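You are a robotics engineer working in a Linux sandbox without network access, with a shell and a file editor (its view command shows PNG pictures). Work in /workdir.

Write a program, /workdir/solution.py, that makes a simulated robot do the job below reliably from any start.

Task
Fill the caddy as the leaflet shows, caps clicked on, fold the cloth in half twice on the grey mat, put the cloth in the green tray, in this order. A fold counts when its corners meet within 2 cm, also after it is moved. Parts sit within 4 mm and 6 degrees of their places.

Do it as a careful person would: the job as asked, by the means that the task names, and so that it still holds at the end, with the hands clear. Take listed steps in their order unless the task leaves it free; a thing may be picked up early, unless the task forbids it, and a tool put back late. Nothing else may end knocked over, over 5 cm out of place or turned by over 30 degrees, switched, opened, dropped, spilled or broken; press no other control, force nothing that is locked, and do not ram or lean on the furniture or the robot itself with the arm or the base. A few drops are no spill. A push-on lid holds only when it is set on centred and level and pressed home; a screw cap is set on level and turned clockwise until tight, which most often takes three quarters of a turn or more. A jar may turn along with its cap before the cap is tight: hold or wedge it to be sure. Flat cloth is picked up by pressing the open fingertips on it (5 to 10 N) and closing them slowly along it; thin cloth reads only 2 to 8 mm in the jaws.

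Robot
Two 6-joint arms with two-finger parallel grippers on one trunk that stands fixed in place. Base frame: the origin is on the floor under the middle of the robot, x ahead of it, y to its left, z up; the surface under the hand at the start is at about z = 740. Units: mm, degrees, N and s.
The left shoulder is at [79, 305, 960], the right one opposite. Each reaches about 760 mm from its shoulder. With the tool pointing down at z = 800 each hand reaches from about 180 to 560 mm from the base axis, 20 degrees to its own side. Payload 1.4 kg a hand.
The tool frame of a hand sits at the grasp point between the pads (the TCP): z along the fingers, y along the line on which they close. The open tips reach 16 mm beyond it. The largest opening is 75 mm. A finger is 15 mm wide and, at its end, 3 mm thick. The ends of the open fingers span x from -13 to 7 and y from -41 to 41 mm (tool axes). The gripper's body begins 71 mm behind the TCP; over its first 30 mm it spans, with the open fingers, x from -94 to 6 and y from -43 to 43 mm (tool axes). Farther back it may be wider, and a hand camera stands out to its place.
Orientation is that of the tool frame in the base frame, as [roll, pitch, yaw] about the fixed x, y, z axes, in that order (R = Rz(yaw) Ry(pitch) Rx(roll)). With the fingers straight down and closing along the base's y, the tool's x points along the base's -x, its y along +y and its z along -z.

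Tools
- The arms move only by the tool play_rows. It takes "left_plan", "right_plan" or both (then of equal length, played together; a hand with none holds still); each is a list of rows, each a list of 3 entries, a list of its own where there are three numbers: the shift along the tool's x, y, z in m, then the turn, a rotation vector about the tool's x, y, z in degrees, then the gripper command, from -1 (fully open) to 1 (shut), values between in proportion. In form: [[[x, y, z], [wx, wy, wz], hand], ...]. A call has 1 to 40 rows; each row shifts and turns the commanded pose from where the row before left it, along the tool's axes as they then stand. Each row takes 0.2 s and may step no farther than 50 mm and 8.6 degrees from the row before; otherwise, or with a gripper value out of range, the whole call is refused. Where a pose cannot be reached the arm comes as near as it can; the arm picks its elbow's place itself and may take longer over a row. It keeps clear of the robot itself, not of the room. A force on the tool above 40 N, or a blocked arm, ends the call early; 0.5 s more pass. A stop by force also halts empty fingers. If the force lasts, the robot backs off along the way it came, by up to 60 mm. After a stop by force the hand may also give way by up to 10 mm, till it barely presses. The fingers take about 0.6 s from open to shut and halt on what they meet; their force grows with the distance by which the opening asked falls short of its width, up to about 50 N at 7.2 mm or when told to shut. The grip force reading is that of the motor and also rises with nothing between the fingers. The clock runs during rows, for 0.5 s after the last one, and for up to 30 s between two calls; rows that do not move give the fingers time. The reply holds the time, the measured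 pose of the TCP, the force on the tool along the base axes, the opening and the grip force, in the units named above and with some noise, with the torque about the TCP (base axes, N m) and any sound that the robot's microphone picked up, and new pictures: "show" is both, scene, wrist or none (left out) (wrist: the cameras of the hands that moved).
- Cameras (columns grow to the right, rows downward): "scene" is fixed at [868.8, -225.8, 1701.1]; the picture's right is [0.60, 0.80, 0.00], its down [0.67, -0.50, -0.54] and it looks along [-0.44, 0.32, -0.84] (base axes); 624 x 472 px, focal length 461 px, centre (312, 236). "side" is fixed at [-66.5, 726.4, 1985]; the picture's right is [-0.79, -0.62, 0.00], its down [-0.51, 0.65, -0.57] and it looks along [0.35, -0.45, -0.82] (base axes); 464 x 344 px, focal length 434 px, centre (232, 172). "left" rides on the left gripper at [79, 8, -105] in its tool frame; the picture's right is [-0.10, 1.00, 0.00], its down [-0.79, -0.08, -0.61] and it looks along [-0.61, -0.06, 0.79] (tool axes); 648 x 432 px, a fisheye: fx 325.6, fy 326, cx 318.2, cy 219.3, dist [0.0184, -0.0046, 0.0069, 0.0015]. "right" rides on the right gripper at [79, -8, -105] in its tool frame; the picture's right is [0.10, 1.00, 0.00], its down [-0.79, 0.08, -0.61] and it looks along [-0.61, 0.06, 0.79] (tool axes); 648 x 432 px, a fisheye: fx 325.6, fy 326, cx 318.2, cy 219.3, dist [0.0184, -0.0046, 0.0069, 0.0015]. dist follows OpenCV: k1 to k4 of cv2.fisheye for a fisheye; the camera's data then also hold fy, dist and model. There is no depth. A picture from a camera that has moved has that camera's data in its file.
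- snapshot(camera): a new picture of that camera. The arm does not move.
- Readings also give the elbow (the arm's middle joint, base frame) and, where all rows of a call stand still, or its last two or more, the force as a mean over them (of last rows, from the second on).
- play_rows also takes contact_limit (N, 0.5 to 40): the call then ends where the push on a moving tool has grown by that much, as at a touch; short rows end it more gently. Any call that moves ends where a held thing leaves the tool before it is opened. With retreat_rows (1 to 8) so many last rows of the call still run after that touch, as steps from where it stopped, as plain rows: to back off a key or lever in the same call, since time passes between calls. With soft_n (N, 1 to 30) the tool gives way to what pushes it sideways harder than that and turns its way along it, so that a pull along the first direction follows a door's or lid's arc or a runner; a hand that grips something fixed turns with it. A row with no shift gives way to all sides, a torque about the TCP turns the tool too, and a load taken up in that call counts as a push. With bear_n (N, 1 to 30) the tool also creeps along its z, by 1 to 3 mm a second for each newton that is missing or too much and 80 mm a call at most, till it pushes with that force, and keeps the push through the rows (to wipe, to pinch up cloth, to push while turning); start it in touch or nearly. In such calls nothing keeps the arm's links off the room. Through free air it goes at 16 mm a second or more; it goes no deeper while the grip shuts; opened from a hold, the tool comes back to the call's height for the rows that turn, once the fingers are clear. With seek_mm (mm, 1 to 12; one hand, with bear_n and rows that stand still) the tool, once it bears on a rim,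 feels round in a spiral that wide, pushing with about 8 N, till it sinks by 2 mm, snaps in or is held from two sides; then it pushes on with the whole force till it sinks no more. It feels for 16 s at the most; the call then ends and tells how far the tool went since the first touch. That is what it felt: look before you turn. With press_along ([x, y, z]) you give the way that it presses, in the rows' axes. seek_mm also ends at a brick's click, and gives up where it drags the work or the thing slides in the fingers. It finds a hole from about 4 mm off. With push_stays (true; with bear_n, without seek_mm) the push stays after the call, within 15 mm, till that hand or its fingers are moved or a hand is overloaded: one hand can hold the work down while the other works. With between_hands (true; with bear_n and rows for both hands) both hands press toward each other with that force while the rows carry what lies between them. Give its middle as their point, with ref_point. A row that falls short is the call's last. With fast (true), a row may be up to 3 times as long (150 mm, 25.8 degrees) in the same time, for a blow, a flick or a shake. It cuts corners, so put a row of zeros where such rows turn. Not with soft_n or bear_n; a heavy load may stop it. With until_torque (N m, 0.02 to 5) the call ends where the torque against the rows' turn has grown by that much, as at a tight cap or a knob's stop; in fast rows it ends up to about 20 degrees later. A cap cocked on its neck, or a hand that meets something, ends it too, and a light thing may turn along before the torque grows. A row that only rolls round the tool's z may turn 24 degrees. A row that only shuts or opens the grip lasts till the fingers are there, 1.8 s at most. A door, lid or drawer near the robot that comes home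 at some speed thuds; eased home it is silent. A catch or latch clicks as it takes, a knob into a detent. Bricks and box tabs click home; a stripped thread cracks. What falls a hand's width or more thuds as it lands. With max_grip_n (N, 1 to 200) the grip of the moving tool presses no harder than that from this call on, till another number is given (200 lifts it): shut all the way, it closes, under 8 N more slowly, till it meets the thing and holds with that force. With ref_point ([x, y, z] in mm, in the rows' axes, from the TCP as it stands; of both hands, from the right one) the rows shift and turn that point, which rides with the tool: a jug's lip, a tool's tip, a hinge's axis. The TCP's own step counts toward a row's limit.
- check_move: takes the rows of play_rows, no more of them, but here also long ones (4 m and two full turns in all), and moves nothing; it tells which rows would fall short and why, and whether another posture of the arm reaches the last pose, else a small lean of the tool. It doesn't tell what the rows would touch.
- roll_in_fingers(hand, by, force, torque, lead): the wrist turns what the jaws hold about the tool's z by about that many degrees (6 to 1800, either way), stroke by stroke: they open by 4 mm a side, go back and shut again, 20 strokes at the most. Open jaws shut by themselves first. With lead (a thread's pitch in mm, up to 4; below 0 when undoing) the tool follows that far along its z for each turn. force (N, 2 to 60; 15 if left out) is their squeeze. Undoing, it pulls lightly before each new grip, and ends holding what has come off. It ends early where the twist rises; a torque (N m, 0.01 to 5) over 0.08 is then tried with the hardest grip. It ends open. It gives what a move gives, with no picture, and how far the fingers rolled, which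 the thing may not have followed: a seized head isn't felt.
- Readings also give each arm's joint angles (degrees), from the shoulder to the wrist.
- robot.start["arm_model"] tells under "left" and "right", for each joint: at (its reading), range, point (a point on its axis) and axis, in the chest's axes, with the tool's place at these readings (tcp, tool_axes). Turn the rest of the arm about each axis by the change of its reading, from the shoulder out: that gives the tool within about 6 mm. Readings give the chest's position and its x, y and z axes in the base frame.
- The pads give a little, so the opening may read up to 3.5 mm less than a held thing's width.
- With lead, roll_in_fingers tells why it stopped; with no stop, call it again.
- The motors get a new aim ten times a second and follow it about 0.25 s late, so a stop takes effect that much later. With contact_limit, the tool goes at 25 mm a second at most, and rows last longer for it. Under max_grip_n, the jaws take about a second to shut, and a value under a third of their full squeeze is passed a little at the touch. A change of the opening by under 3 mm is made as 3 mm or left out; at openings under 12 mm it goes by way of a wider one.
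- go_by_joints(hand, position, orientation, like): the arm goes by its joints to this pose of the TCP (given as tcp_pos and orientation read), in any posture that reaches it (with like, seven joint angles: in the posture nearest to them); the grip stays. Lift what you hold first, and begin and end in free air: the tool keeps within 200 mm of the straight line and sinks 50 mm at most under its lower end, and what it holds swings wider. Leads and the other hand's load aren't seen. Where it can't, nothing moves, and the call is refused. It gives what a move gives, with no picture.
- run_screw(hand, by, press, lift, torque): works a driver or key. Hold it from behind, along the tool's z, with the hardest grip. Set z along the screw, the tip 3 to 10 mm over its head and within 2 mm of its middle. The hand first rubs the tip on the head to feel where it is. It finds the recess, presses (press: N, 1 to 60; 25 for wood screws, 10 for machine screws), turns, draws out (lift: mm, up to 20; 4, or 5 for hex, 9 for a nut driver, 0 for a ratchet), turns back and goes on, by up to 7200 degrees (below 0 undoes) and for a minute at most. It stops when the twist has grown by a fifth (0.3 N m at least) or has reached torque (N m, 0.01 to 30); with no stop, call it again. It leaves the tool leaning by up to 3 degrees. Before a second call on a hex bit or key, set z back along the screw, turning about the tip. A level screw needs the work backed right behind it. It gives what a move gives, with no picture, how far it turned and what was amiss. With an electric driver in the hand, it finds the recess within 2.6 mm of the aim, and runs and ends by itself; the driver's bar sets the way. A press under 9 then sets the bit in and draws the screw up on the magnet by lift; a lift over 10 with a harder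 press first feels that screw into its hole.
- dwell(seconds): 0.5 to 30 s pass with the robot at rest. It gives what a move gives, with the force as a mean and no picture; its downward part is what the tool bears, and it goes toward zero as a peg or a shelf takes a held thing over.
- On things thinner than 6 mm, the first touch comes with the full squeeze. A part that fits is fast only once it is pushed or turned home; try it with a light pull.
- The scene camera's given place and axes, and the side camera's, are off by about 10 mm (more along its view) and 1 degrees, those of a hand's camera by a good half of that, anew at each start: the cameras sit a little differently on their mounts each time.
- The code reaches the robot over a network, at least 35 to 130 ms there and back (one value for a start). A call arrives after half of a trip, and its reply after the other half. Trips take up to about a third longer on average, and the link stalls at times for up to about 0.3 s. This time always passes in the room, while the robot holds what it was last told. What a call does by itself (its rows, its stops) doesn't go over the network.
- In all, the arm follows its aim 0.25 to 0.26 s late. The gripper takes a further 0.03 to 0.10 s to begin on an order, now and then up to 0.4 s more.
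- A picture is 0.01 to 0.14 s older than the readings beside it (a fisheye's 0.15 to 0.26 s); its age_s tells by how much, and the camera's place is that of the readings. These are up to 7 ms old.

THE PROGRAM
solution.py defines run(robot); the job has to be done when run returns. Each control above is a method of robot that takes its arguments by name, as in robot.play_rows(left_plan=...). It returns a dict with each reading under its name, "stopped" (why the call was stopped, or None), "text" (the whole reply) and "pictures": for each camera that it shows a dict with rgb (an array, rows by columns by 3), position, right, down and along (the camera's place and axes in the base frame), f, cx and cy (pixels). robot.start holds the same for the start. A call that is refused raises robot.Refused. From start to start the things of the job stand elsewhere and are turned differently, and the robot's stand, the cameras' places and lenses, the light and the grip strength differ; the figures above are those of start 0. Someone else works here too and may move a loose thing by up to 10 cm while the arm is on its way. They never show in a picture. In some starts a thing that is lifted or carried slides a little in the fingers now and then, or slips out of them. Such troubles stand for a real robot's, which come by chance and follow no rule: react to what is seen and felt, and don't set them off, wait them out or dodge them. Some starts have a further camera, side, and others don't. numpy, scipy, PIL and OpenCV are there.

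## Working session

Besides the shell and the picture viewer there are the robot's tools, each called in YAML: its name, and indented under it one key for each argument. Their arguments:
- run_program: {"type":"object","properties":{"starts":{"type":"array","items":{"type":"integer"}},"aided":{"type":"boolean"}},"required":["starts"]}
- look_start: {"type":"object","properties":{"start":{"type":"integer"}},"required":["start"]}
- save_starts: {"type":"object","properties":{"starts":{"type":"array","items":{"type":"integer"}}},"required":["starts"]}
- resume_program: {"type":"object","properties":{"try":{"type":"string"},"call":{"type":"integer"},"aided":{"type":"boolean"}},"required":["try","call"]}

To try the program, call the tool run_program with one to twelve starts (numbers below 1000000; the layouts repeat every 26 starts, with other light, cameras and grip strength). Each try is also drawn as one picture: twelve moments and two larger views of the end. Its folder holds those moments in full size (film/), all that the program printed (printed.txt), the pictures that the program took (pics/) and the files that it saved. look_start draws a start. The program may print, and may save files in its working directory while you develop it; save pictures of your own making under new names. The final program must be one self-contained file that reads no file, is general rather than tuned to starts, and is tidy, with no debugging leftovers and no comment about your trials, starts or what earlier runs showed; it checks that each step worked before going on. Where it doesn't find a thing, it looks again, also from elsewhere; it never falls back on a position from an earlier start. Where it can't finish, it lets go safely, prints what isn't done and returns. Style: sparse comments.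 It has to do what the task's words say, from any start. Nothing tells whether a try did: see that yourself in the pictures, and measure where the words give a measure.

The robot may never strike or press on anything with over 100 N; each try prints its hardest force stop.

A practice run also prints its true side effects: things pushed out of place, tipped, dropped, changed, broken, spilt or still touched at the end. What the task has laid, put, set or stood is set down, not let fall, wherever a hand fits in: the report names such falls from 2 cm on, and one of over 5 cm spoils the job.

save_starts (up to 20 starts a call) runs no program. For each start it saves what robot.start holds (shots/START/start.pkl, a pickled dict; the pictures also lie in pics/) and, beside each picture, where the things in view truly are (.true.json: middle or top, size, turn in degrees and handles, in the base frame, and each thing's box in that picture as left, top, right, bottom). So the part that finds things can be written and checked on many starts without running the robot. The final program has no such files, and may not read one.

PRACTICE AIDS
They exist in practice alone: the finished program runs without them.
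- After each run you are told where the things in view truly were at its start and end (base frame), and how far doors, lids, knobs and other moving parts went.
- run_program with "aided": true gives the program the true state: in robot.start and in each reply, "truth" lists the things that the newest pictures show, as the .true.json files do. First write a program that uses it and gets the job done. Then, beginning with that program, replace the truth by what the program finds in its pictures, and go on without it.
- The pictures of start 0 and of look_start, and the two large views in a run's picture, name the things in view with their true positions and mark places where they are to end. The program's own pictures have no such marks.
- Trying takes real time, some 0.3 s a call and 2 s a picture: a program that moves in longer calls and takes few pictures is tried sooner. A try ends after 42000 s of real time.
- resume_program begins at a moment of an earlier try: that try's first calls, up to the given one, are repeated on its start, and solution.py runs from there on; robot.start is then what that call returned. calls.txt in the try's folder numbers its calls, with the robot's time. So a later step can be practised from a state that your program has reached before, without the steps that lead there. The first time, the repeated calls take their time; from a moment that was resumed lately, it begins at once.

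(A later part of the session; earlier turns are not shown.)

```bash
cd /workdir && cat src/h_survey.py && cat dev/rec.py dev/go.py dev/dbg.py && sed -n 1,80p src/d_view.py
```

```text
def spot_cloth(picture):
    """Rough place of the cloth in a picture of a fixed camera."""
    red, green, blue = np.moveaxis(picture['rgb'].astype(float), -1, 0)
    count, _, stats, centres = cv2.connectedComponentsWithStats(np.uint8((blue > 1.5 * red) & (blue > 1.1 * green) & (blue > 50)))
    if count < 2 or stats[1:, 4].max() < (picture['f'] / 15) ** 2:
        return None
    u, v = (centres[1 + stats[1:, 4].argmax()] - [picture['cx'], picture['cy']]) / picture['f']
    ray = np.array(picture['along']) + u * np.array(picture['right']) + v * np.array(picture['down'])
    return picture['position'] + ray * (MAT - picture['position'][2]) / ray[2]


class Survey(Motion):
    """Calibrates the arms and keeps track of what is on the table."""

    def outlooks(self, arm, centre, count, scatter=140.):
        """Joint angles, unlike one another, at which the hand's camera looks down on a part of the table."""
        draw = lambda low, high: self.chance.uniform(low, high, 8000)
        tools = Pose(np.c_[draw(260, 620), centre[1] + draw(-260, 260), draw(925, 1060)], aim(draw(-70, 70), draw(-20, 45), draw(-25, 25)))
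        q, eye, ray = arm.joints(tools), (tools * arm.mount).p, tools.R @ unit([-.45, 0, .9])
        miss = norm((eye + ray * ((TABLE - eye[:, 2:]) / ray[:, 2:]) - centre)[:, :2])
        good = np.nonzero((slack(q) > 6) & (ray[:, 2] < -.4) & (q[:, 1] > -25))[0]
        good = good[np.argsort(miss[good])][:600]
        good = good[gap(self.obstacles(arm) + self.other(arm).solids(), arm.balls(q[good], OPEN, arm.load())) > 25]
        q = q[good[:max(np.sum(miss[good] < scatter), 3 * count)]]
        picked = [0]
        while len(picked) < min(count, len(q)):
            picked.append(int(norm((q[:, None] - q[picked]) * [1.5, 1, 1, 1, 1.5, .7]).min(1).argmax()))
        return list(q[picked]) if len(q) else []

    def tour(self, arm, centre, count, scatter=140.):
        self.park(self.other(arm))
        stops, views = self.outlooks(arm, centre, count, scatter), []
        while stops:
            self.travel(arm, stops.pop(int(np.argmin([norm(q - arm.q) for q in stops]))))
            views.append(self.look(arm))
        return views

    def calibrate(self):
        self.fixtures = [box(170, 2000, -2000, 2000, 0, 875)]
        self.park(self.right)
        self.park(self.left)
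        cameras = [name for name in ('scene', 'side') if name in self.robot.start['pictures']]
        spots = (spot_cloth(self.robot.snapshot(camera=name)['pictures'][name]) for name in cameras * 2)
        middle = next((spot for spot in spots if spot is not None), None)
        if middle is None:
            raise Stuck('the cloth was not found')
        self.fixtures += [box(765, 2000, -2000, 2000, 0, 2000), box(-2000, 2000, middle[1] + 640, 2000, 0, 2000)]
        self.mat, self.views, self.landmarks = None, {}, []
        for arm, side in ((self.left, 230), (self.right, -120)):
            for attempt in range(3):
                self.views[arm] = self.tour(arm, middle + [40, side, 0], 18 + 4 * attempt, 160)
                calibration = Calibration(arm, self.views[arm])
                try:
                    self.mat = calibration.solve(self.mat)
                    break
                except Stuck:
                    calibration.undo()
            else:
                raise Stuck(f'the {arm.side} camera could not be calibrated')
            self.landmarks += list(calibration.landmarks())

    def on_mat(self, x, y, z=0.):
        return self.mat.carry(np.array([[x, y, z]], float))[0]

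    def locate(self, thing, views):
        """Searches the views for a thing; tells whether it was found."""
        x, y, _ = self.mat.p
        grid = Map(x - 300, x + 400, y - 560, y + 60, 4) if thing.shape is TRAY else Map(x - 290, x + 310, y - 150, y + 590, 2)
        contents = [other for other in self.things if thing in (other.base, other.base and other.base.base)]
        best, others = (None, .55), self.scenery([thing] + contents)
        for guess in guesses(thing, views, grid, [marker.colour for marker in self.markers if marker.base]):
            middle = (guess * Pose(thing.shape.middle)).p
            near = sorted((view for view in views if view.sees(middle[None])[0]), key=lambda view: norm(view.pose.p - middle))
            riders = [solid.at(guess * thing.pose.inv()) for other in contents for solid in other.solids()]
            found = fit(thing.shape, guess, near[:6], [10, 10, 3, 1, 1, 10], others=others + riders, about=middle)
            if found[1] > best[1] and gap(others, carry_balls(found[0], thing.shape.balls)) > -6:
                best = found
        if best[0]:
            self.shift(thing, best[0])
            thing.base = None
        return best[0] is not None

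    def shift(self, thing, pose):
        """Moves a thing, with all that sits in it."""
        for other in self.things:
            if other.base is thing:
                self.shift(other, pose * thing.pose.inv() * other.pose)
        thing.pose = pose

    def furnish(self):
        self.mat = self.mat * flat(0, 0, 0, -90 * round(bearing(self.mat.R[:, 0]) / 90))
        self.caddy, self.tray = Thing('caddy', CADDY), Thing('tray', TRAY, 'green')
        self.bottle, self.eraser = Thing('bottle', BOTTLE, 'orange'), Thing('eraser', ERASER, 'yellow')
        self.markers = [Thing(ink + ' marker', MARKER, ink) for ink in INKS]
        self.caps = [Thing(ink + ' cap', CAP, ink) for ink in INKS]
        self.things = [self.caddy, self.tray, self.bottle, self.eraser] + self.markers + self.caps
        points = np.array(self.landmarks)
        points = points[(points[:, 2] > TABLE + 20) & (self.mat.inv().carry(points)[:, 0] > MAT_HALF)]
        self.fixtures = [box(-2000, 2000, -2000, 2000, 0, TABLE), box(-2000, 2000, 760, 2000, -800, 1300).at(self.mat)] + boards(points, self.chance)
        for thing in self.things:
            self.locate(thing, self.views[self.right if thing is self.tray else self.left])
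        for marker in self.markers:
            if marker.pose:
                level = flat(*marker.pose.p[:2], TABLE, bearing(marker.pose.R[:, 2]))
                self.fixtures += [box(start, end, -24, 24, 0, 10).at(level) for start, end in RACK_BARS]
import pickle, time, os, traceback, glob, io
np.set_printoptions(precision=1, suppress=True, linewidth=200)
class Rec:
    def __init__(self, robot, n0=0):
        self._r = robot; self.n = n0; self.start = robot.start; self.Refused = robot.Refused
        self._f = open('log.pkl', 'wb'); self._t = open('text.txt', 'w'); self.truth = {}; self.last = robot.start
        self._save('start', {}, robot.start)
    def _save(self, name, kw, r):
        r2 = dict(r)
        r2['pictures'] = {k: {**{a: b for a, b in v.items() if a != 'rgb'}, 'png': cv2.imencode('.png', v['rgb'])[1]} for k, v in r.get('pictures', {}).items()} if name == 'start' else list(r.get('pictures', {}))
        pickle.dump((self.n, name, kw, r2), self._f); self._f.flush()
        for t in r.get('truth') or []:
            o = self.truth.get(t['name']); self.truth[t['name']] = t; c = lambda t: np.array(t.get('centre') or t.get('top') or [0, 0, 0], float)
            if o and norm(c(t) - c(o)) > 7 and abs(c(t)[2] - c(o)[2]) < 2 and t['name'] != 'cloth' and c(t)[2] < 812: log('   JUMP', self.n, t['name'], c(o), c(t))
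        extra = [l for l in r.get('text', '').split('\n') if l and not l.startswith(('left_', 'right_', 'chest', 'clock', 'left joints', 'right joints'))]
        print(self.n, name, {k: (len(v) if k.endswith('plan') else v) for k, v in kw.items()}, r.get('clock'), r.get('stopped'), extra, file=self._t, flush=True)
    def __getattr__(self, name):
        f = getattr(self._r, name)
        def g(**kw):
            self.n += 1
            r = f(**kw); self._save(name, kw, r)
            if 'clock' in r and name != 'check_move': self.last = r
            return r
        return g
_out = []
def log(*a):
    if not _out: _out.append(open('out.txt', 'w'))
    print(*a, file=_out[0], flush=True)
Solid.pad = 0.
def _png(b): return cv2.imdecode(b, 1)
def _blank(c): return c.__new__(c)
class _P(pickle.Pickler):
    def __init__(s, f):
        super().__init__(f); s.names = {id(v): k for k, v in globals().items() if isinstance(v, (type, Shape)) and k[0] != '_' or k in ('_png', '_blank')}
    def persistent_id(s, o):
        if isinstance(o, Rec): return 'robot'
        if isinstance(o, View) : o.__dict__.pop('colour', None); o.__dict__.pop('dullness', None); o.__dict__.pop('clear', None)
        return s.names.get(id(o))
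def dump(o, path):
    with open(path, 'wb') as f: _P(f).dump(o)
def undump(path, robot=None):
    class U(pickle.Unpickler):
        def persistent_load(s, k): return robot if k == 'robot' else globals()[k]
    return U(open(path, 'rb')).load()
def checkpoint(bench, tag=''):
    r = bench.robot
    dump(bench.__dict__, 'ck_%d_%s_%s.pkl' % (r.n, tag, r.last.get('clock'))); log('checkpoint', r.n, tag)
def restore(cls, robot):
    st = robot.start; best = None
    for f in sorted(glob.glob('/workdir/runs/' + open('/workdir/tmp/from').read().strip() + '*/ck_*.pkl')):
        if abs(float(f[:-4].split('_')[-1]) - st['clock']) > 15: continue
        d = undump(f, robot)
        miss = sum(np.abs(a.q - joints_of(st, a.side)).max() for a in d['arms']) + abs(float(f[:-4].split('_')[-1]) - st['clock']) - 9 * (os.path.exists('/workdir/tmp/from') and '/' + open('/workdir/tmp/from').read().strip() in f)
        if best is None or miss <= best[0]: best = miss, f, d
    b = cls.__new__(cls); b.__dict__.update(best[2]); robot.n = int(os.path.basename(best[1]).split('_')[1]); log('restored', best[1], best[0])
    return b
def run(robot):
    robot = Rec(robot); t0 = time.time()
    try:
        if robot.start['clock'] > 1: b = restore(Filler, robot); b.__dict__.setdefault('snaps', 0)
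        else: b = Filler(robot); b.calibrate(); checkpoint(b, 'cal')
        if not b.things: b.furnish()
        b.fill(); b.park(b.left); b.park(b.right); checkpoint(b, 'filled')
    except Exception: print(traceback.format_exc()[-500:]); log(traceback.format_exc())
    print('calls', robot.n, 'real %.0f' % (time.time() - t0))
TRUE_NAME = {'caddy': 'marker caddy', 'eraser': 'board eraser', 'bottle': 'board spray bottle'}
TRUE_MID = {id(CADDY): 23, id(ERASER): 15.5, id(BOTTLE): 58, id(MARKER): 64, id(CAP): 20, id(TRAY): 4}
def _true(self, thing):
    T = self.robot.truth; t = T.get(TRUE_NAME.get(thing.name, thing.name.replace(' cap', ' marker cap'))); m = T.get('grey mat')
    if t is None or m is None: return None
    return (self.mat * flat(m['top'][0], m['top'][1], MAT).inv()).carry(np.array([t.get('centre') or t['top']], float))[0], t
def _note(self, tag, thing, pose, score=0):
    t = _true(self, thing); c = (pose * Pose(TRUE_MID[id(thing.shape)] * UP)).p
    log('   ', tag, thing.name, '%.2f' % score, 'moved', c - (thing.pose * Pose(TRUE_MID[id(thing.shape)] * UP)).p, *(('err', c - t[0], 'tilt', t[1].get('tilt')) if t else ()))
def _crop(self, view, spot, tag):
    cv2.imwrite('c_%03d_%s.jpg' % (self.robot.n, tag), view.rgb[..., ::-1])
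def _desc(self, st):
    q = st.arm.joints(st.tool); return '%s tilt %.0f q5 %.0f q6 %.0f' % (st.arm.side, np.degrees(np.arccos(-st.tool.R[2, 2])), q[4], q[5])
def _shot(self, tag, cam='scene'):
    r = self.robot.snapshot(camera=cam); cv2.imwrite('s_%03d_%s.png' % (self.robot.n, tag), r['pictures'][cam]['rgb'][..., ::-1])
Motion.note, Motion.crop, Motion.desc, Motion.shot, Motion.true = _note, _crop, _desc, _shot, _true
Motion.mark = lambda self, tag: checkpoint(self, tag.replace(' ', '-'))
_look, _states = Motion.look, []
def _logged_look(self, arm):
    v = _look(self, arm)
    if not _states: _states.append(open('states.pkl', 'wb'))
    pickle.dump((self.robot.n, arm.side, [(a.q, a.opening, a.held and a.held.name, a.hold and (a.hold.p, a.hold.R)) for a in self.arms],
                 {t.name: (t.pose.p, t.pose.R, t.base and t.base.name) for t in self.things if t.pose}, self.robot.truth.get('cloth')), _states[0]); _states[0].flush()
    return v
Motion.look = _logged_look
class Lens:
    """A hand's fisheye camera."""

    def __init__(self, picture):
        self.K = np.array([picture['f'], picture['fy'], picture['cx'], picture['cy']], float)
        self.dist = np.r_[np.array(picture['dist'], float)[::-1], 1.]
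        self.size = picture['rgb'].shape[:2]
        self.cast = np.ones(3, np.float32)

    def pixels(self, X):
        r = np.maximum(np.hypot(X[..., 0], X[..., 1]), 1e-9)
        angle = np.minimum(np.arctan2(r, X[..., 2]), 1.6)
        return self.K[2:] + self.K[:2] * X[..., :2] * (angle * np.polyval(self.dist, angle ** 2) / r)[..., None]

    def rays(self, uv):
        xy = (uv - self.K[2:]) / self.K[:2]
        angle = bent = np.maximum(norm(xy), 1e-9)
        for _ in range(6):
            angle = bent / np.polyval(self.dist, angle ** 2)
        return np.concatenate([xy * (np.sin(angle) / bent)[..., None], np.cos(angle)[..., None]], -1)


def sample(image, uv):
    flat_ = uv.reshape(-1, 2).astype(np.float32)
    padded = np.r_[flat_, np.zeros((-len(flat_) % 512 + 512, 2), np.float32)].reshape(-1, 512, 2)
    values = cv2.remap(image, padded, None, cv2.INTER_LINEAR)
    return values.reshape((-1,) + image.shape[2:])[:len(flat_)].reshape(uv.shape[:-1] + image.shape[2:])


class View:
    """A picture from a hand's camera, with the arm's state when it was taken."""

    def __init__(self, arm, rgb):
        self.arm, self.lens, self.rgb = arm, arm.lens, rgb
        self.q, self.opening = arm.q.copy(), arm.opening
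        self.update()

    def update(self):
        self.tool = self.arm.tool(self.q)
        self.pose = self.tool * self.arm.mount

    def pixels(self, points):
        return self.lens.pixels((points - self.pose.p) @ self.pose.R)

    def ground(self, uv, z):
        ray = self.lens.rays(np.asarray(uv, float)) @ self.pose.R.T
        return self.pose.p + ray * ((z - self.pose.p[2]) / np.minimum(ray[..., 2:], -1e-3))

    @cached_property
    def clear(self):
        """The pixels that the hand leaves free."""
        covered = np.zeros(self.lens.size, np.uint8)
        body = np.concatenate([along([[x, -60, -68], [x, 60, -68]], 10) for x in (10, -94)])
        for part in [finger_points(self.opening, sign, 4) for sign in (-1, 1)] + [body]:
            uv = self.lens.pixels(self.arm.mount.inv().carry(part))
            cv2.fillConvexPoly(covered, cv2.convexHull(np.round(uv).astype(np.int32)), 1)
        v, u = np.indices(covered.shape)
        covered[(np.hypot(u - self.lens.K[2], v - self.lens.K[3]) > 350) | (v > 395)] = 1
        return 1 - cv2.dilate(covered, np.ones((9, 9), np.uint8), borderValue=1)

    def sees(self, points):
        return sample(self.clear, self.pixels(points)) > 0

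    def white(self):
        """The colour of the brightest part of the table in view."""
        grid = np.stack(np.meshgrid(np.arange(0, self.lens.size[1], 4), np.arange(0, self.lens.size[0], 4)), -1)
        spots = self.ground(grid, TABLE)
        values = self.rgb[::4, ::4][(self.clear[::4, ::4] > 0) & (norm(spots - self.pose.p) < 900)].astype(np.float32)
        if len(values) < 100:
            return 180 * self.lens.cast
        level = (values / self.lens.cast).min(1)
        return np.median(values[level >= np.percentile(level, 85)], 0)

    @cached_property
    def colour(self):
        """The picture scaled so that the table is about 1, 1, 1."""
        level = np.clip((self.white() / self.lens.cast).max(), 110, 255)
        return (self.rgb / (self.lens.cast * level)).astype(np.float32)

    @cached_property
```

```bash
cd /workdir && ls runs/083_start4 runs/082_start4 | head -80 && python3 - <<'E'
import pickle
f=open('/workdir/runs/082_start4/log.pkl','rb');last=None
while 1:
    try: n,name,kw,r=pickle.load(f)
    except EOFError: break
    for t in r.get('truth') or []:
        if t['name']=='cloth' and n in (0,56,86): print(n,t)
E
cat tr.py
```

```text
runs/082_start4:
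calls.txt
ck_116_stow_265.3.pkl
ck_56_fold-once_132.6.pkl
ck_86_fold-again_191.2.pkl
film.png
log.pkl
out.txt
printed.txt
s_056_fold_once.png
s_086_fold_again.png
s_107_hanging.png
s_116_stow.png
solution.py
states.pkl
text.txt
v_017_end-left.jpg
v_024_scooped.jpg
v_027_end-right.jpg
v_035_scooped.jpg
v_038_far-left.jpg
v_039_far-right.jpg
v_042_far-left.jpg
v_043_far-right.jpg
v_049_opened.jpg
v_050_opened.jpg
v_052_combed.jpg
v_053_combed.jpg
v_066_end-left.jpg
v_073_scooped.jpg
v_082_opened.jpg
v_084_combed.jpg
v_092_end-right.jpg
v_102_scooped.jpg
v_104_lifted.jpg
v_112_opened.jpg
v_114_combed.jpg

runs/083_start4:
calls.txt
ck_53_fold-once_128.7.pkl
ck_72_fold-again_165.6.pkl
ck_94_stow_238.1.pkl
film
film.png
log.pkl
out.txt
pics
printed.txt
s_053_fold_once.png
s_072_fold_again.png
s_094_stow.png
solution.py
states.pkl
text.txt
v_017_end-left.jpg
v_027_end-right.jpg
v_036_far-left.jpg
v_037_far-right.jpg
v_040_far-left.jpg
v_041_far-right.jpg
v_049_opened.jpg
v_050_opened.jpg
v_056_end-left.jpg
v_064_scooped.jpg
v_070_opened.jpg
v_078_end.jpg
v_086_lifted.jpg
v_092_opened.jpg
0 {'name': 'cloth', 'centre': [511.0, 55.0, 744.0], 'corners': [[648.0, 213.0, 743.0], [341.0, 189.0, 743.0], [376.0, -115.0, 743.0], [681.0, -74.0, 743.0]], 'top_z': 758.0, 'own_corners': [[341.0, 189.0, 743.0], [376.0, -115.0, 743.0], [681.0, -74.0, 743.0], [648.0, 213.0, 743.0]], 'lies_open': 0.99}
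56 {'name': 'cloth', 'centre': [374.0, 10.0, 744.0], 'corners': [[299.0, 166.0, 743.0], [290.0, -141.0, 749.0], [439.0, -145.0, 743.0], [449.0, 161.0, 743.0]], 'top_z': 756.0, 'own_corners': [[446.0, 156.0, 752.0], [435.0, -136.0, 756.0], [439.0, -145.0, 743.0], [449.0, 161.0, 743.0]], 'lies_open': 0.51}
86 {'name': 'cloth', 'centre': [371.0, -66.0, 747.0], 'corners': [[295.0, 12.0, 743.0], [291.0, -139.0, 751.0], [442.0, -144.0, 746.0], [446.0, 8.0, 743.0]], 'top_z': 767.0, 'own_corners': [[442.0, -144.0, 746.0], [443.0, -141.0, 745.0], [439.0, -145.0, 743.0], [425.0, -123.0, 749.0]], 'lies_open': 0.27}
import sys,off,numpy as np
np.set_printoptions(precision=0,suppress=True,linewidth=200)
side=sys.argv[2]; lo,hi=map(int,sys.argv[3:5])
for n,name,kw,r in off.load('runs/%s/log.pkl'%sys.argv[1]):
    if lo<=n<=hi and name!='snapshot':
        c=[t for t in r.get('truth') or [] if t['name']=='cloth']
        print(n,np.array(r[side+'_tcp_pos']),np.array(r[side+'_orientation']),r[side+'_grip_width'],*(np.array(c[0]['own_corners'])-[0,0,742] if c else []))
```

```bash
cd /workdir && ./cv.sh 4 '082_start4/v_024*' '082_start4/v_05*' '082_start4/v_07*' '082_start4/v_08*' '083_start4/v_049*' '083_start4/v_050*'
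```

```text
(no output)
```

View /workdir/tmp/a.png

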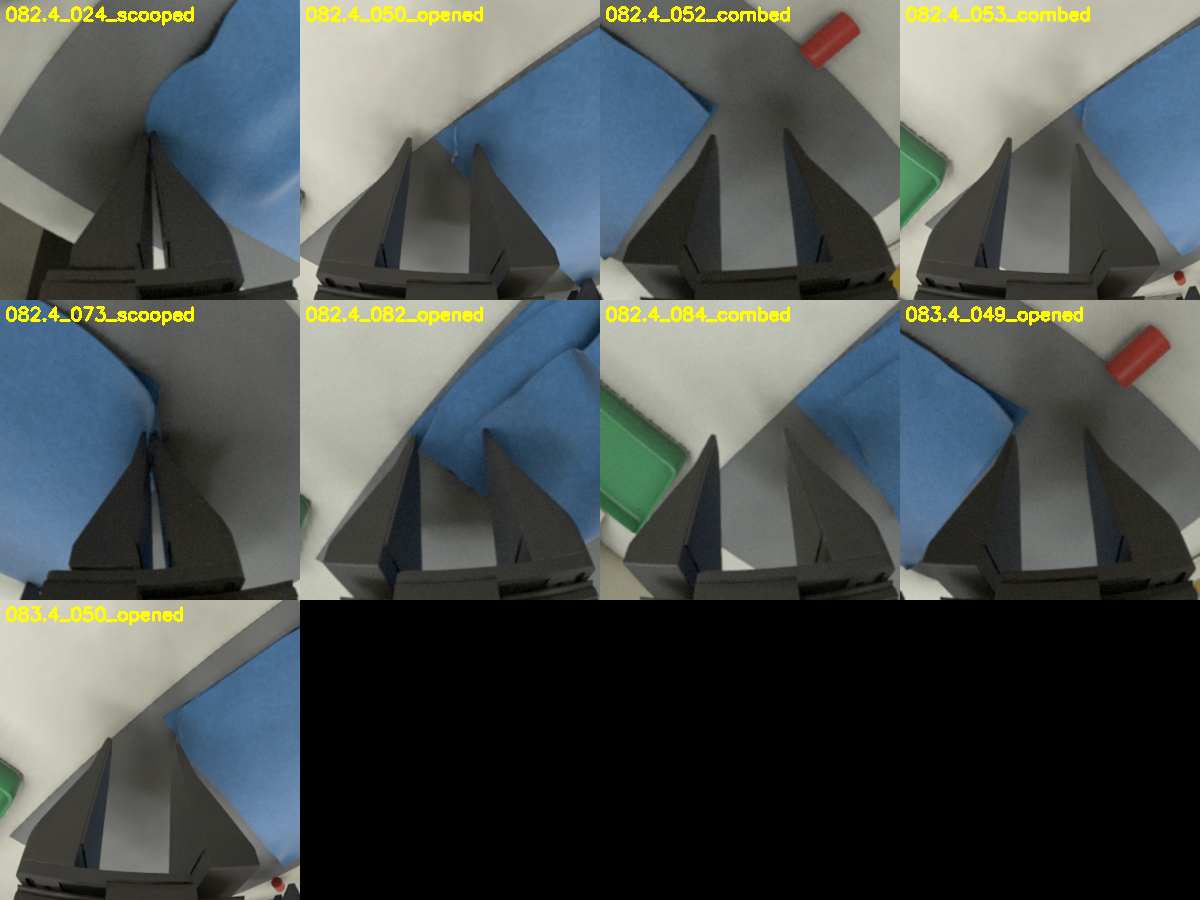

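```bash
cd /workdir
cat > dev/ls.py <<'E'
def run(robot):
    robot = Rec(robot)
    try:
        pick_variant(); b = restore(Folder, robot)
        for arm, idx in ((b.left, (0, 3)), (b.right, (1, 2))):
            b.look(arm); C = b.corners(); ahead, left = b.mat.R[:, 0], b.mat.R[:, 1]
            way = -unit(ahead + HAND[arm.side] * left); lat = np.cross(UP, way); F = np.array([way, lat, UP])
            corner = level(C[idx[1]]) + lat * ((C[idx[0]] - C[idx[1]]) @ lat) / 2 * K('mid', 0)
            def say(tag, pic=True):
                if pic: cv2.imwrite('v_%03d_%s.jpg' % (robot.n, tag), b.look(arm).rgb[..., ::-1])
                T = arm.tool(); f = T.carry(fingertip(T.R) + np.array([[0, 1, 0], [0, -1, 0]]) * arm.opening / 2); f = (f[np.argsort(f @ way)] - corner) @ F.T
                log(tag, 'outer', f[0].round(1), 'inner z %.1f' % f[1, 2], 'open', arm.opening, 'top', ((b.corners()[idx[0]] - corner) @ F.T).round(), 'bot', ((b.corners()[idx[1]] - corner) @ F.T).round())
            depth, out = K('depth', 42), 7
            arm.facing = HAND[arm.side]
            tool = b.posture(arm, level(corner + way * (depth - out) / 2, MAT + K('high', 7) / 2), way, arm.facing, [np.degrees(K('high', 7) / (depth + out))], width=depth + out, also=[40 * UP])
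            b.hover(arm, tool, depth + out)
            point = fingertip(tool.R) - [0, np.sign(tool.R[:, 1] @ way) * (depth + out) / 2, 0]
            b.glide(arm, tool.shifted(12 * UP)); b.settle(arm, tool.p + tool.R @ point + 10 * UP, point, 1.2); b.nudge(arm, -11 * UP, point, free=False)
            b.play({arm: np.linspace(arm.order, b.bearing_on(arm, K('side', 1.5) * way - K('F', 1.5) * UP, point), 4)[1:]})
            say('touch')
            for k in range(K('pre', 0)):
                b.push(arm, 8 * way, point); say('push', k % 2)
            widths = np.r_[np.linspace(arm.opening, 13, int(arm.opening / 6)), 0]; closed = arm.opening - np.r_[widths[1:], 0, 0]
            with suppress(Slipped):
                b.play({arm: arm.order + np.outer(closed / 2 * K('sync', 1), b.sideways(arm, way))}, [arm.grip] + [jaw(w) for w in widths[1:]] + [1.])
            say('closed', False)
            with suppress(Slipped): b.relax(arm)
            b.rise(arm, 35); say('lifted')
    except Exception: print(traceback.format_exc()[-300:]); log(traceback.format_exc())
E
./var.sh 083_start4 "[dict(pre=4,sync=.3),dict()]" dbg cdbg ls
```

```text
(no output)
```

resume_program:
  try: "083_start4"
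  call: 53
  aided: true

```text
start 4: the program ran to its end; ended at 188 s after 37 calls; force stops 0; side effects: wb cloth is still touched; picture: runs/084_start4/film.png
truly, at the start (base frame, mm): marker caddy middle [601.0, 348.0, 763.0], turned 131.0 degrees; black marker middle [373.0, 447.0, 755.0], turned -90.0 degrees; blue marker middle [373.0, 535.0, 755.0], turned -90.0 degrees; red marker middle [373.0, 405.0, 755.0], turned -90.0 degrees; green marker middle [373.0, 491.0, 755.0], turned -90.0 degrees; board eraser middle [580.0, 525.0, 755.0], turned 60.0 degrees; board spray bottle middle [388.0, 284.0, 798.0], turned -156.0 degrees; black marker cap middle [320.0, 331.0, 750.0], turned -85.0 degrees; blue marker cap middle [431.0, 357.0, 750.0], turned -128.0 degrees; red marker cap middle [476.0, 251.0, 751.0], turned 85.0 degrees; green marker cap middle [487.0, 554.0, 750.0], turned 136.0 degrees; cloth middle [511.0, 55.0, 744.0], its own corners [[341.0, 189.0, 743.0], [376.0, -115.0, 743.0], [681.0, -74.0, 743.0], [648.0, 213.0, 743.0]], 99% lying open; grey mat top [484.0, 45.0, 742.0], turned -90.0 degrees; tray top [662.0, -274.0, 744.0], turned -88.0 degrees
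truly, at the end (base frame, mm): marker caddy middle [601.0, 348.0, 763.0], turned 131.0 degrees; black marker middle [373.0, 447.0, 755.0], turned -90.0 degrees; blue marker middle [373.0, 535.0, 755.0], turned -90.0 degrees; red marker middle [373.0, 405.0, 755.0], turned -90.0 degrees; green marker middle [373.0, 491.0, 755.0], turned -90.0 degrees; board eraser middle [580.0, 525.0, 755.0], turned 60.0 degrees; board spray bottle middle [388.0, 284.0, 798.0], turned -156.0 degrees; black marker cap middle [320.0, 331.0, 750.0], turned -85.0 degrees; blue marker cap middle [431.0, 357.0, 750.0], turned -128.0 degrees; red marker cap middle [476.0, 251.0, 751.0], turned 85.0 degrees; green marker cap middle [487.0, 554.0, 750.0], turned 136.0 degrees; cloth middle [362.0, 26.0, 757.0], its own corners [[397.0, 141.0, 820.0], [390.0, -80.0, 793.0], [380.0, -88.0, 780.0], [394.0, 136.0, 780.0]], 43% lying open; grey mat top [484.0, 45.0, 742.0], turned -90.0 degrees; tray top [662.0, -274.0, 744.0], turned -88.0 degrees; green tray middle [662.0, -274.0, 755.0], turned -88.0 degrees; blue charging module middle [559.0, -440.0, 762.0], turned -87.0 degrees
```

resume_program:
  try: "083_start4"
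  call: 53
  aided: true

```text
start 4: the program ran to its end; ended at 170 s after 24 calls; force stops 0; side effects: wb cloth is still touched; picture: runs/085_start4/film.png
truly, at the start (base frame, mm): marker caddy middle [601.0, 348.0, 763.0], turned 131.0 degrees; black marker middle [373.0, 447.0, 755.0], turned -90.0 degrees; blue marker middle [373.0, 535.0, 755.0], turned -90.0 degrees; red marker middle [373.0, 405.0, 755.0], turned -90.0 degrees; green marker middle [373.0, 491.0, 755.0], turned -90.0 degrees; board eraser middle [580.0, 525.0, 755.0], turned 60.0 degrees; board spray bottle middle [388.0, 284.0, 798.0], turned -156.0 degrees; black marker cap middle [320.0, 331.0, 750.0], turned -85.0 degrees; blue marker cap middle [431.0, 357.0, 750.0], turned -128.0 degrees; red marker cap middle [476.0, 251.0, 751.0], turned 85.0 degrees; green marker cap middle [487.0, 554.0, 750.0], turned 136.0 degrees; cloth middle [511.0, 55.0, 744.0], its own corners [[341.0, 189.0, 743.0], [376.0, -115.0, 743.0], [681.0, -74.0, 743.0], [648.0, 213.0, 743.0]], 99% lying open; grey mat top [484.0, 45.0, 742.0], turned -90.0 degrees; tray top [662.0, -274.0, 744.0], turned -88.0 degrees
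truly, at the end (base frame, mm): marker caddy middle [601.0, 348.0, 763.0], turned 131.0 degrees; black marker middle [373.0, 447.0, 755.0], turned -90.0 degrees; blue marker middle [373.0, 535.0, 755.0], turned -90.0 degrees; red marker middle [373.0, 405.0, 755.0], turned -90.0 degrees; green marker middle [373.0, 491.0, 755.0], turned -90.0 degrees; board eraser middle [580.0, 525.0, 755.0], turned 60.0 degrees; board spray bottle middle [388.0, 284.0, 798.0], turned -156.0 degrees; black marker cap middle [320.0, 331.0, 750.0], turned -85.0 degrees; blue marker cap middle [431.0, 357.0, 750.0], turned -128.0 degrees; red marker cap middle [476.0, 251.0, 751.0], turned 85.0 degrees; green marker cap middle [487.0, 554.0, 750.0], turned 136.0 degrees; cloth middle [364.0, 29.0, 753.0], its own corners [[412.0, 144.0, 806.0], [403.0, -92.0, 799.0], [393.0, -100.0, 781.0], [408.0, 143.0, 778.0]], 46% lying open; grey mat top [484.0, 45.0, 742.0], turned -90.0 degrees; tray top [662.0, -274.0, 744.0], turned -88.0 degrees; green tray middle [662.0, -274.0, 755.0], turned -88.0 degrees; blue charging module middle [559.0, -440.0, 762.0], turned -87.0 degrees
```

```bash
cd /workdir && cat runs/08[45]_*/out.txt | grep -v ^rest; ./cv.sh 4 '084*/v_*' '085*/v_*'
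```

```text
VARIANT {'pre': 4, 'sync': 0.3}
touch outer [-6.   2.4 -0.3] inner z 7.3 open 49.6 top [ 9. -1. 15.] bot [0. 0. 1.]
push outer [1.  2.2 0. ] inner z 7.8 open 49.6 top [ 9. -1. 15.] bot [ 2. -1.  1.]
push outer [13.5  1.9  0.2] inner z 8.6 open 49.4 top [11. -1. 18.] bot [14. -1.  1.]
push outer [20.5  2.3  0.2] inner z 8.7 open 49.6 top [17. -0. 22.] bot [21. -1.  1.]
push outer [30.5  2.8  0.5] inner z 9.0 open 49.4 top [27.  1. 27.] bot [31. -1.  1.]
closed outer [63.2 -2.   3.5] inner z 4.2 open 3.4 top [58. -8. 43.] bot [64. -7.  4.]
lifted outer [63.1 -4.  37.7] inner z 38.4 open 3.4 top [ 59. -11.  77.] bot [64. -9. 38.]
touch outer [-4.7 -0.2  0.5] inner z 7.7 open 48.6 top [ 16. -11.  15.] bot [0. 0. 1.]
push outer [7.5 0.7 0.6] inner z 8.6 open 48.6 top [ 16. -11.  15.] bot [9. 1. 1.]
push outer [15.5  0.8  0.7] inner z 8.7 open 48.6 top [ 19. -11.  15.] bot [16.  2.  1.]
push outer [19.2  0.4  0.9] inner z 8.7 open 48.8 top [ 23. -11.  15.] bot [20.  1.  1.]
push outer [26.9  0.5  0.7] inner z 8.6 open 48.8 top [ 30. -11.  15.] bot [28.  2.  1.]
closed outer [63.   3.1  4.1] inner z 4.7 open 3.4 top [ 63. -12.  16.] bot [64.  1.  3.]
lifted outer [61.6  2.9 39.1] inner z 39.7 open 3.4 top [ 62. -11.  51.] bot [64.  1. 38.]
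VARIANT {}
touch outer [-4.7  1.3 -0.4] inner z 7.5 open 49.6 top [ 9. -1. 15.] bot [0. 0. 1.]
closed outer [48.5 -0.4  1.6] inner z 2.1 open 2.9 top [45. -1. 30.] bot [49. -4.  2.]
lifted outer [48.2 -1.8 35.9] inner z 36.4 open 2.7 top [46. -2. 64.] bot [49. -4. 36.]
touch outer [-5.9 -1.1  0.3] inner z 7.8 open 48.8 top [ 18. -13.  15.] bot [0. 0. 1.]
closed outer [45.8  0.4  2.5] inner z 3.0 open 2.9 top [ 45. -13.  22.] bot [46. -1.  5.]
lifted outer [45.4  1.7 37.9] inner z 38.4 open 2.9 top [ 45. -12.  57.] bot [46.  1. 39.]
```

View /workdir/tmp/a.png

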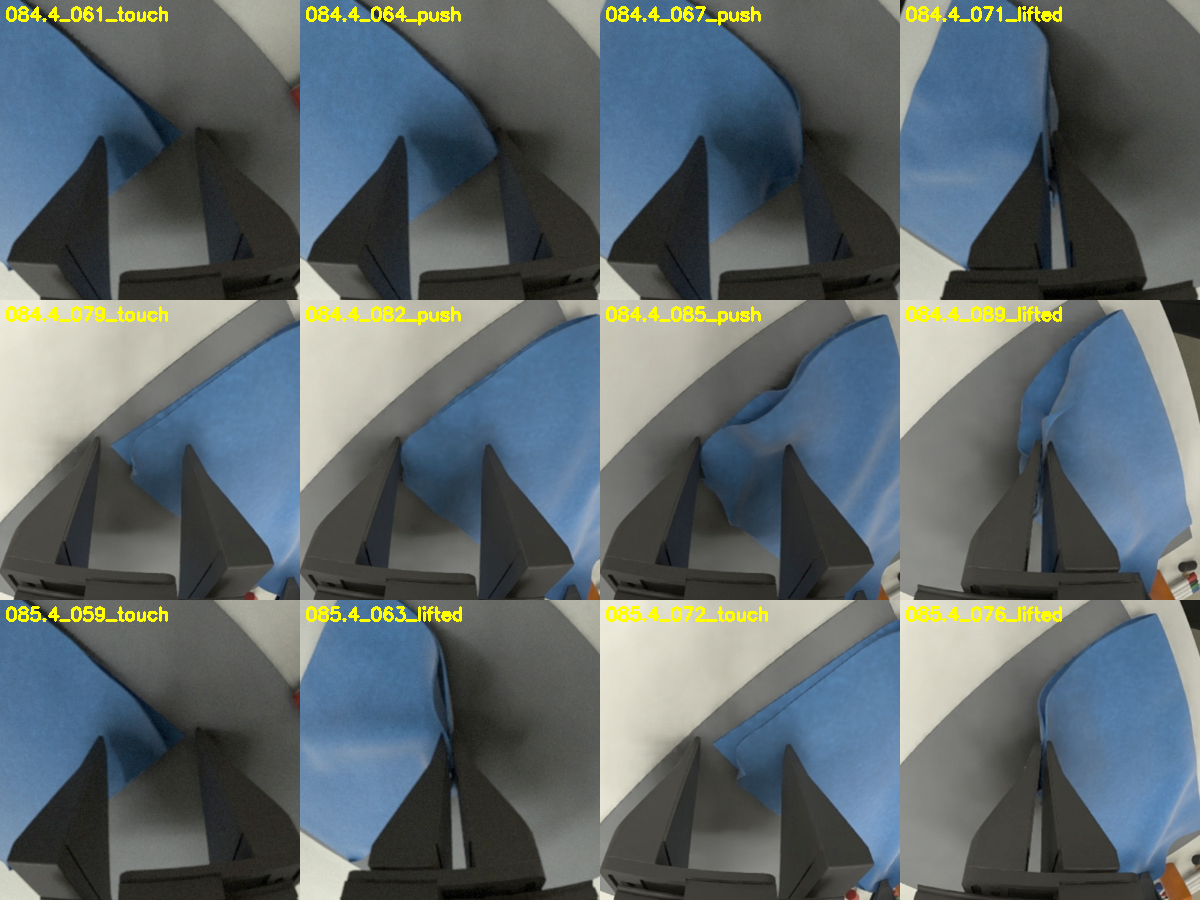

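```bash
cd /workdir
python3 - <<'E'
from ed import *
sub('src/l_pinch.py','''    def straddle(''','''    def sweep_up(self, arm, tool, way, travel):
        """The outer finger slides lightly over the ground and pushes all layers up against the hovering inner one."""
        point = fingertip(tool.R) - [0, np.sign(tool.R[:, 1] @ way) * arm.opening / 2, 0]
        self.touch(arm, tool, K('side', 1.) * way - 1.5 * UP, point)
        self.fingers(arm, way)  # dev
        widths = np.r_[np.linspace(arm.opening, 13, int(arm.opening / 6)), 0]
        closed = 1 - np.r_[widths[1:], 0, 0] / arm.opening
        orders = arm.order + np.outer(closed * (travel - arm.opening / 2), self.sideways(arm, way))
        with suppress(Slipped):
            self.play({arm: orders}, [arm.grip] + [jaw(width) for width in widths[1:]] + [1.])
        self.fingers(arm, way)  # dev
        with suppress(Slipped):
            self.relax(arm)
        return arm.opening > HELD

    def straddle(''')
sub('src/l_pinch.py','''    def touch(self, arm, tool, force):
        """Lowers the fingertips to a pose and presses with them."""
        point = fingertip(tool.R)
''','''    def touch(self, arm, tool, force, point=None):
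        """Lowers the fingertips to a pose and presses with them."""
        point = fingertip(tool.R) if point is None else point
''')
sub('src/l_pinch.py','self.nudge(arm, -10 * UP, point, free=False)','self.nudge(arm, -11 * UP, point, free=False)')
sub('src/l_pinch.py',"+ .8 + .7 * layers","+ (1.5 if layers == 1 else K('high', 5))")
sub('src/m_cloth.py',"held = self.scoop(arm, *place(), K('force%d' % layers, 8), K('gap%d' % layers, 0))","held = self.scoop(arm, *place()) if layers == 1 else self.sweep_up(arm, *place(), K('travel', depth) + 6)")
sub('src/m_cloth.py',"hinge = target - (depth - K('on', 0)) * onward","hinge = target - (K('travel', depth) - K('on', 0)) * onward")
sub('dev/cdbg.py',"*((f(C[1] - C[3]), f(C[2] - C[3]), 'SPREAD","*((f(C[1] - C[2]), f(C[3] - C[2]), 'SPREAD")
sub('dev/cdbg.py',"f(C[0] - C[3]),","f(C[0] - C[2 if two else 3]),")
sub('dev/cdbg.py',"'SPREAD %.0f' % max(norm(p - q) for p, q in combinations(C, 2))","'SPREAD %.0f xy %.0f' % (max(norm(p - q) for p, q in combinations(C, 2)), max(norm((p - q)[:2]) for p, q in combinations(C, 2)))")
E
./var.sh 083_start4 "[dict(steps=['fold_once','fold_again'],**d) for d in (dict(deep=26),dict(deep=34),dict(deep=42),dict(deep=42,travel=24,high=8))]" dbg cdbg cgo
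```

```text
(no output)
```

resume_program:
  try: "083_start4"
  call: 53
  aided: true

```text
start 4: the program ran to its end; ended at 166 s after 19 calls; force stops 0; side effects: none; picture: runs/086_start4/film.png
truly, at the start (base frame, mm): marker caddy middle [601.0, 348.0, 763.0], turned 131.0 degrees; black marker middle [373.0, 447.0, 755.0], turned -90.0 degrees; blue marker middle [373.0, 535.0, 755.0], turned -90.0 degrees; red marker middle [373.0, 405.0, 755.0], turned -90.0 degrees; green marker middle [373.0, 491.0, 755.0], turned -90.0 degrees; board eraser middle [580.0, 525.0, 755.0], turned 60.0 degrees; board spray bottle middle [388.0, 284.0, 798.0], turned -156.0 degrees; black marker cap middle [320.0, 331.0, 750.0], turned -85.0 degrees; blue marker cap middle [431.0, 357.0, 750.0], turned -128.0 degrees; red marker cap middle [476.0, 251.0, 751.0], turned 85.0 degrees; green marker cap middle [487.0, 554.0, 750.0], turned 136.0 degrees; cloth middle [511.0, 55.0, 744.0], its own corners [[341.0, 189.0, 743.0], [376.0, -115.0, 743.0], [681.0, -74.0, 743.0], [648.0, 213.0, 743.0]], 99% lying open; grey mat top [484.0, 45.0, 742.0], turned -90.0 degrees; tray top [662.0, -274.0, 744.0], turned -88.0 degrees
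truly, at the end (base frame, mm): marker caddy middle [601.0, 348.0, 763.0], turned 131.0 degrees; black marker middle [373.0, 447.0, 755.0], turned -90.0 degrees; blue marker middle [373.0, 535.0, 755.0], turned -90.0 degrees; red marker middle [373.0, 405.0, 755.0], turned -90.0 degrees; green marker middle [373.0, 491.0, 755.0], turned -90.0 degrees; board eraser middle [580.0, 525.0, 755.0], turned 60.0 degrees; board spray bottle middle [388.0, 284.0, 798.0], turned -156.0 degrees; black marker cap middle [320.0, 331.0, 750.0], turned -85.0 degrees; blue marker cap middle [431.0, 357.0, 750.0], turned -128.0 degrees; red marker cap middle [476.0, 251.0, 751.0], turned 85.0 degrees; green marker cap middle [487.0, 554.0, 750.0], turned 136.0 degrees; cloth middle [364.0, -51.0, 749.0], its own corners [[428.0, -114.0, 746.0], [428.0, -125.0, 756.0], [426.0, -132.0, 743.0], [427.0, -109.0, 750.0]], 26% lying open; grey mat top [484.0, 45.0, 742.0], turned -90.0 degrees; tray top [662.0, -274.0, 744.0], turned -88.0 degrees
calls 72 real 86
```

resume_program:
  try: "083_start4"
  call: 53
  aided: true

```text
start 4: the program ran to its end; ended at 173 s after 21 calls; force stops 0; side effects: none; picture: runs/087_start4/film.png
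truly, at the start (base frame, mm): marker caddy middle [601.0, 348.0, 763.0], turned 131.0 degrees; black marker middle [373.0, 447.0, 755.0], turned -90.0 degrees; blue marker middle [373.0, 535.0, 755.0], turned -90.0 degrees; red marker middle [373.0, 405.0, 755.0], turned -90.0 degrees; green marker middle [373.0, 491.0, 755.0], turned -90.0 degrees; board eraser middle [580.0, 525.0, 755.0], turned 60.0 degrees; board spray bottle middle [388.0, 284.0, 798.0], turned -156.0 degrees; black marker cap middle [320.0, 331.0, 750.0], turned -85.0 degrees; blue marker cap middle [431.0, 357.0, 750.0], turned -128.0 degrees; red marker cap middle [476.0, 251.0, 751.0], turned 85.0 degrees; green marker cap middle [487.0, 554.0, 750.0], turned 136.0 degrees; cloth middle [511.0, 55.0, 744.0], its own corners [[341.0, 189.0, 743.0], [376.0, -115.0, 743.0], [681.0, -74.0, 743.0], [648.0, 213.0, 743.0]], 99% lying open; grey mat top [484.0, 45.0, 742.0], turned -90.0 degrees; tray top [662.0, -274.0, 744.0], turned -88.0 degrees
truly, at the end (base frame, mm): marker caddy middle [601.0, 348.0, 763.0], turned 131.0 degrees; black marker middle [373.0, 447.0, 755.0], turned -90.0 degrees; blue marker middle [373.0, 535.0, 755.0], turned -90.0 degrees; red marker middle [373.0, 405.0, 755.0], turned -90.0 degrees; green marker middle [373.0, 491.0, 755.0], turned -90.0 degrees; board eraser middle [580.0, 525.0, 755.0], turned 60.0 degrees; board spray bottle middle [388.0, 284.0, 798.0], turned -156.0 degrees; black marker cap middle [320.0, 331.0, 750.0], turned -85.0 degrees; blue marker cap middle [431.0, 357.0, 750.0], turned -128.0 degrees; red marker cap middle [476.0, 251.0, 751.0], turned 85.0 degrees; green marker cap middle [487.0, 554.0, 750.0], turned 136.0 degrees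; cloth middle [361.0, -49.0, 747.0], its own corners [[423.0, -119.0, 748.0], [428.0, -124.0, 754.0], [426.0, -132.0, 743.0], [417.0, -113.0, 753.0]], 27% lying open; grey mat top [484.0, 45.0, 742.0], turned -90.0 degrees; tray top [662.0, -274.0, 744.0], turned -88.0 degrees
calls 74 real 107
```

resume_program:
  try: "083_start4"
  call: 53
  aided: true

```text
start 4: the program ran to its end; ended at 168 s after 21 calls; force stops 0; side effects: none; picture: runs/088_start4/film.png
truly, at the start (base frame, mm): marker caddy middle [601.0, 348.0, 763.0], turned 131.0 degrees; black marker middle [373.0, 447.0, 755.0], turned -90.0 degrees; blue marker middle [373.0, 535.0, 755.0], turned -90.0 degrees; red marker middle [373.0, 405.0, 755.0], turned -90.0 degrees; green marker middle [373.0, 491.0, 755.0], turned -90.0 degrees; board eraser middle [580.0, 525.0, 755.0], turned 60.0 degrees; board spray bottle middle [388.0, 284.0, 798.0], turned -156.0 degrees; black marker cap middle [320.0, 331.0, 750.0], turned -85.0 degrees; blue marker cap middle [431.0, 357.0, 750.0], turned -128.0 degrees; red marker cap middle [476.0, 251.0, 751.0], turned 85.0 degrees; green marker cap middle [487.0, 554.0, 750.0], turned 136.0 degrees; cloth middle [511.0, 55.0, 744.0], its own corners [[341.0, 189.0, 743.0], [376.0, -115.0, 743.0], [681.0, -74.0, 743.0], [648.0, 213.0, 743.0]], 99% lying open; grey mat top [484.0, 45.0, 742.0], turned -90.0 degrees; tray top [662.0, -274.0, 744.0], turned -88.0 degrees
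truly, at the end (base frame, mm): marker caddy middle [601.0, 348.0, 763.0], turned 131.0 degrees; black marker middle [373.0, 447.0, 755.0], turned -90.0 degrees; blue marker middle [373.0, 535.0, 755.0], turned -90.0 degrees; red marker middle [373.0, 405.0, 755.0], turned -90.0 degrees; green marker middle [373.0, 491.0, 755.0], turned -90.0 degrees; board eraser middle [580.0, 525.0, 755.0], turned 60.0 degrees; board spray bottle middle [388.0, 284.0, 798.0], turned -156.0 degrees; black marker cap middle [320.0, 331.0, 750.0], turned -85.0 degrees; blue marker cap middle [431.0, 357.0, 750.0], turned -128.0 degrees; red marker cap middle [476.0, 251.0, 751.0], turned 85.0 degrees; green marker cap middle [487.0, 554.0, 750.0], turned 136.0 degrees; cloth middle [363.0, -53.0, 752.0], its own corners [[425.0, -132.0, 758.0], [428.0, -116.0, 756.0], [426.0, -132.0, 743.0], [399.0, -103.0, 759.0]], 26% lying open; grey mat top [484.0, 45.0, 742.0], turned -90.0 degrees; tray top [662.0, -274.0, 744.0], turned -88.0 degrees
calls 74 real 85
```

resume_program:
  try: "083_start4"
  call: 53
  aided: true

```text
start 4: the program ran to its end; ended at 169 s after 21 calls; force stops 0; side effects: none; picture: runs/089_start4/film.png
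truly, at the start (base frame, mm): marker caddy middle [601.0, 348.0, 763.0], turned 131.0 degrees; black marker middle [373.0, 447.0, 755.0], turned -90.0 degrees; blue marker middle [373.0, 535.0, 755.0], turned -90.0 degrees; red marker middle [373.0, 405.0, 755.0], turned -90.0 degrees; green marker middle [373.0, 491.0, 755.0], turned -90.0 degrees; board eraser middle [580.0, 525.0, 755.0], turned 60.0 degrees; board spray bottle middle [388.0, 284.0, 798.0], turned -156.0 degrees; black marker cap middle [320.0, 331.0, 750.0], turned -85.0 degrees; blue marker cap middle [431.0, 357.0, 750.0], turned -128.0 degrees; red marker cap middle [476.0, 251.0, 751.0], turned 85.0 degrees; green marker cap middle [487.0, 554.0, 750.0], turned 136.0 degrees; cloth middle [511.0, 55.0, 744.0], its own corners [[341.0, 189.0, 743.0], [376.0, -115.0, 743.0], [681.0, -74.0, 743.0], [648.0, 213.0, 743.0]], 99% lying open; grey mat top [484.0, 45.0, 742.0], turned -90.0 degrees; tray top [662.0, -274.0, 744.0], turned -88.0 degrees
truly, at the end (base frame, mm): marker caddy middle [601.0, 348.0, 763.0], turned 131.0 degrees; black marker middle [373.0, 447.0, 755.0], turned -90.0 degrees; blue marker middle [373.0, 535.0, 755.0], turned -90.0 degrees; red marker middle [373.0, 405.0, 755.0], turned -90.0 degrees; green marker middle [373.0, 491.0, 755.0], turned -90.0 degrees; board eraser middle [580.0, 525.0, 755.0], turned 60.0 degrees; board spray bottle middle [388.0, 284.0, 798.0], turned -156.0 degrees; black marker cap middle [320.0, 331.0, 750.0], turned -85.0 degrees; blue marker cap middle [431.0, 357.0, 750.0], turned -128.0 degrees; red marker cap middle [476.0, 251.0, 751.0], turned 85.0 degrees; green marker cap middle [487.0, 554.0, 750.0], turned 136.0 degrees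; cloth middle [365.0, -55.0, 750.0], its own corners [[435.0, -140.0, 743.0], [438.0, -118.0, 745.0], [426.0, -132.0, 743.0], [418.0, -121.0, 752.0]], 27% lying open; grey mat top [484.0, 45.0, 742.0], turned -90.0 degrees; tray top [662.0, -274.0, 744.0], turned -88.0 degrees
calls 74 real 90
```

```bash
cd /workdir && for r in 086 087 088 089; do ./cs.sh $r | grep -v "^FOLD\|^STOW\|^VAR"; done; ./cv.sh 6 '08[6-9]*/[vs]_*'
```

```text
== runs/086_start4
end 1.0,0.9 pinch left tilt 11 z -0.7 4.8 -> 1.8 inner slid 3.5 opening 2.3
scooped 62 1, -1, 2| -4, 16, 14| 272 289 top 16 2.3 35.7 
laid 67 -13, 21, 18| -0, 12, 14| -15, 19, 17| SPREAD 30 xy 24 top 41 2.1 35.7 
opened 70 2, 18, 3| 2, 7, 13| 0, 23, 7| SPREAD 24 xy 23 top 32 33.6 35.7 
== runs/087_start4
end 0.9,-0.1 pinch left tilt 9 z -0.5 5.1 -> 1.8 inner slid -0.5 opening 2.7
scooped 66 0, -1, 2| -4, 16, 14| 270 287 top 15 2.7 35.7 
laid 69 -20, 30, 13| -4, 16, 14| -23, 28, 11| SPREAD 39 xy 36 top 28 2.7 35.7 
opened 72 -3, 13, 5| 2, 8, 11| -9, 19, 10| SPREAD 23 xy 21 top 24 42.2 35.7 
== runs/088_start4
end 1.6,-0.1 pinch left tilt 8 z -0.6 5.3 -> 1.8 inner slid 1.6 opening 2.5
scooped 64 1, 2, 27| -4, 17, 14| 265 280 top 29 2.5 35.7 
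laid 69 -26, 30, 39| 1, 17, 13| -28, 30, 11| SPREAD 56 xy 41 top 51 2.5 35.7 
opened 72 -1, -0, 15| 2, 16, 13| -28, 28, 16| SPREAD 43 xy 40 top 45 49.8 35.7 
== runs/089_start4
end 1.0,-0.1 pinch left tilt 12 z -0.2 8.5 -> 2.3 inner slid -8.1 opening 2.3
scooped 64 4, -2, 10| -1, 25, 15| 260 287 top 22 2.3 35.7 
laid 69 -16, 25, 25| -2, 23, 14| -21, 20, 15| SPREAD 38 xy 29 top 39 2.3 35.7 
opened 72 9, -8, 0| 12, 14, 2| -8, 11, 9| SPREAD 27 xy 25 top 36 50.0 35.7 
```

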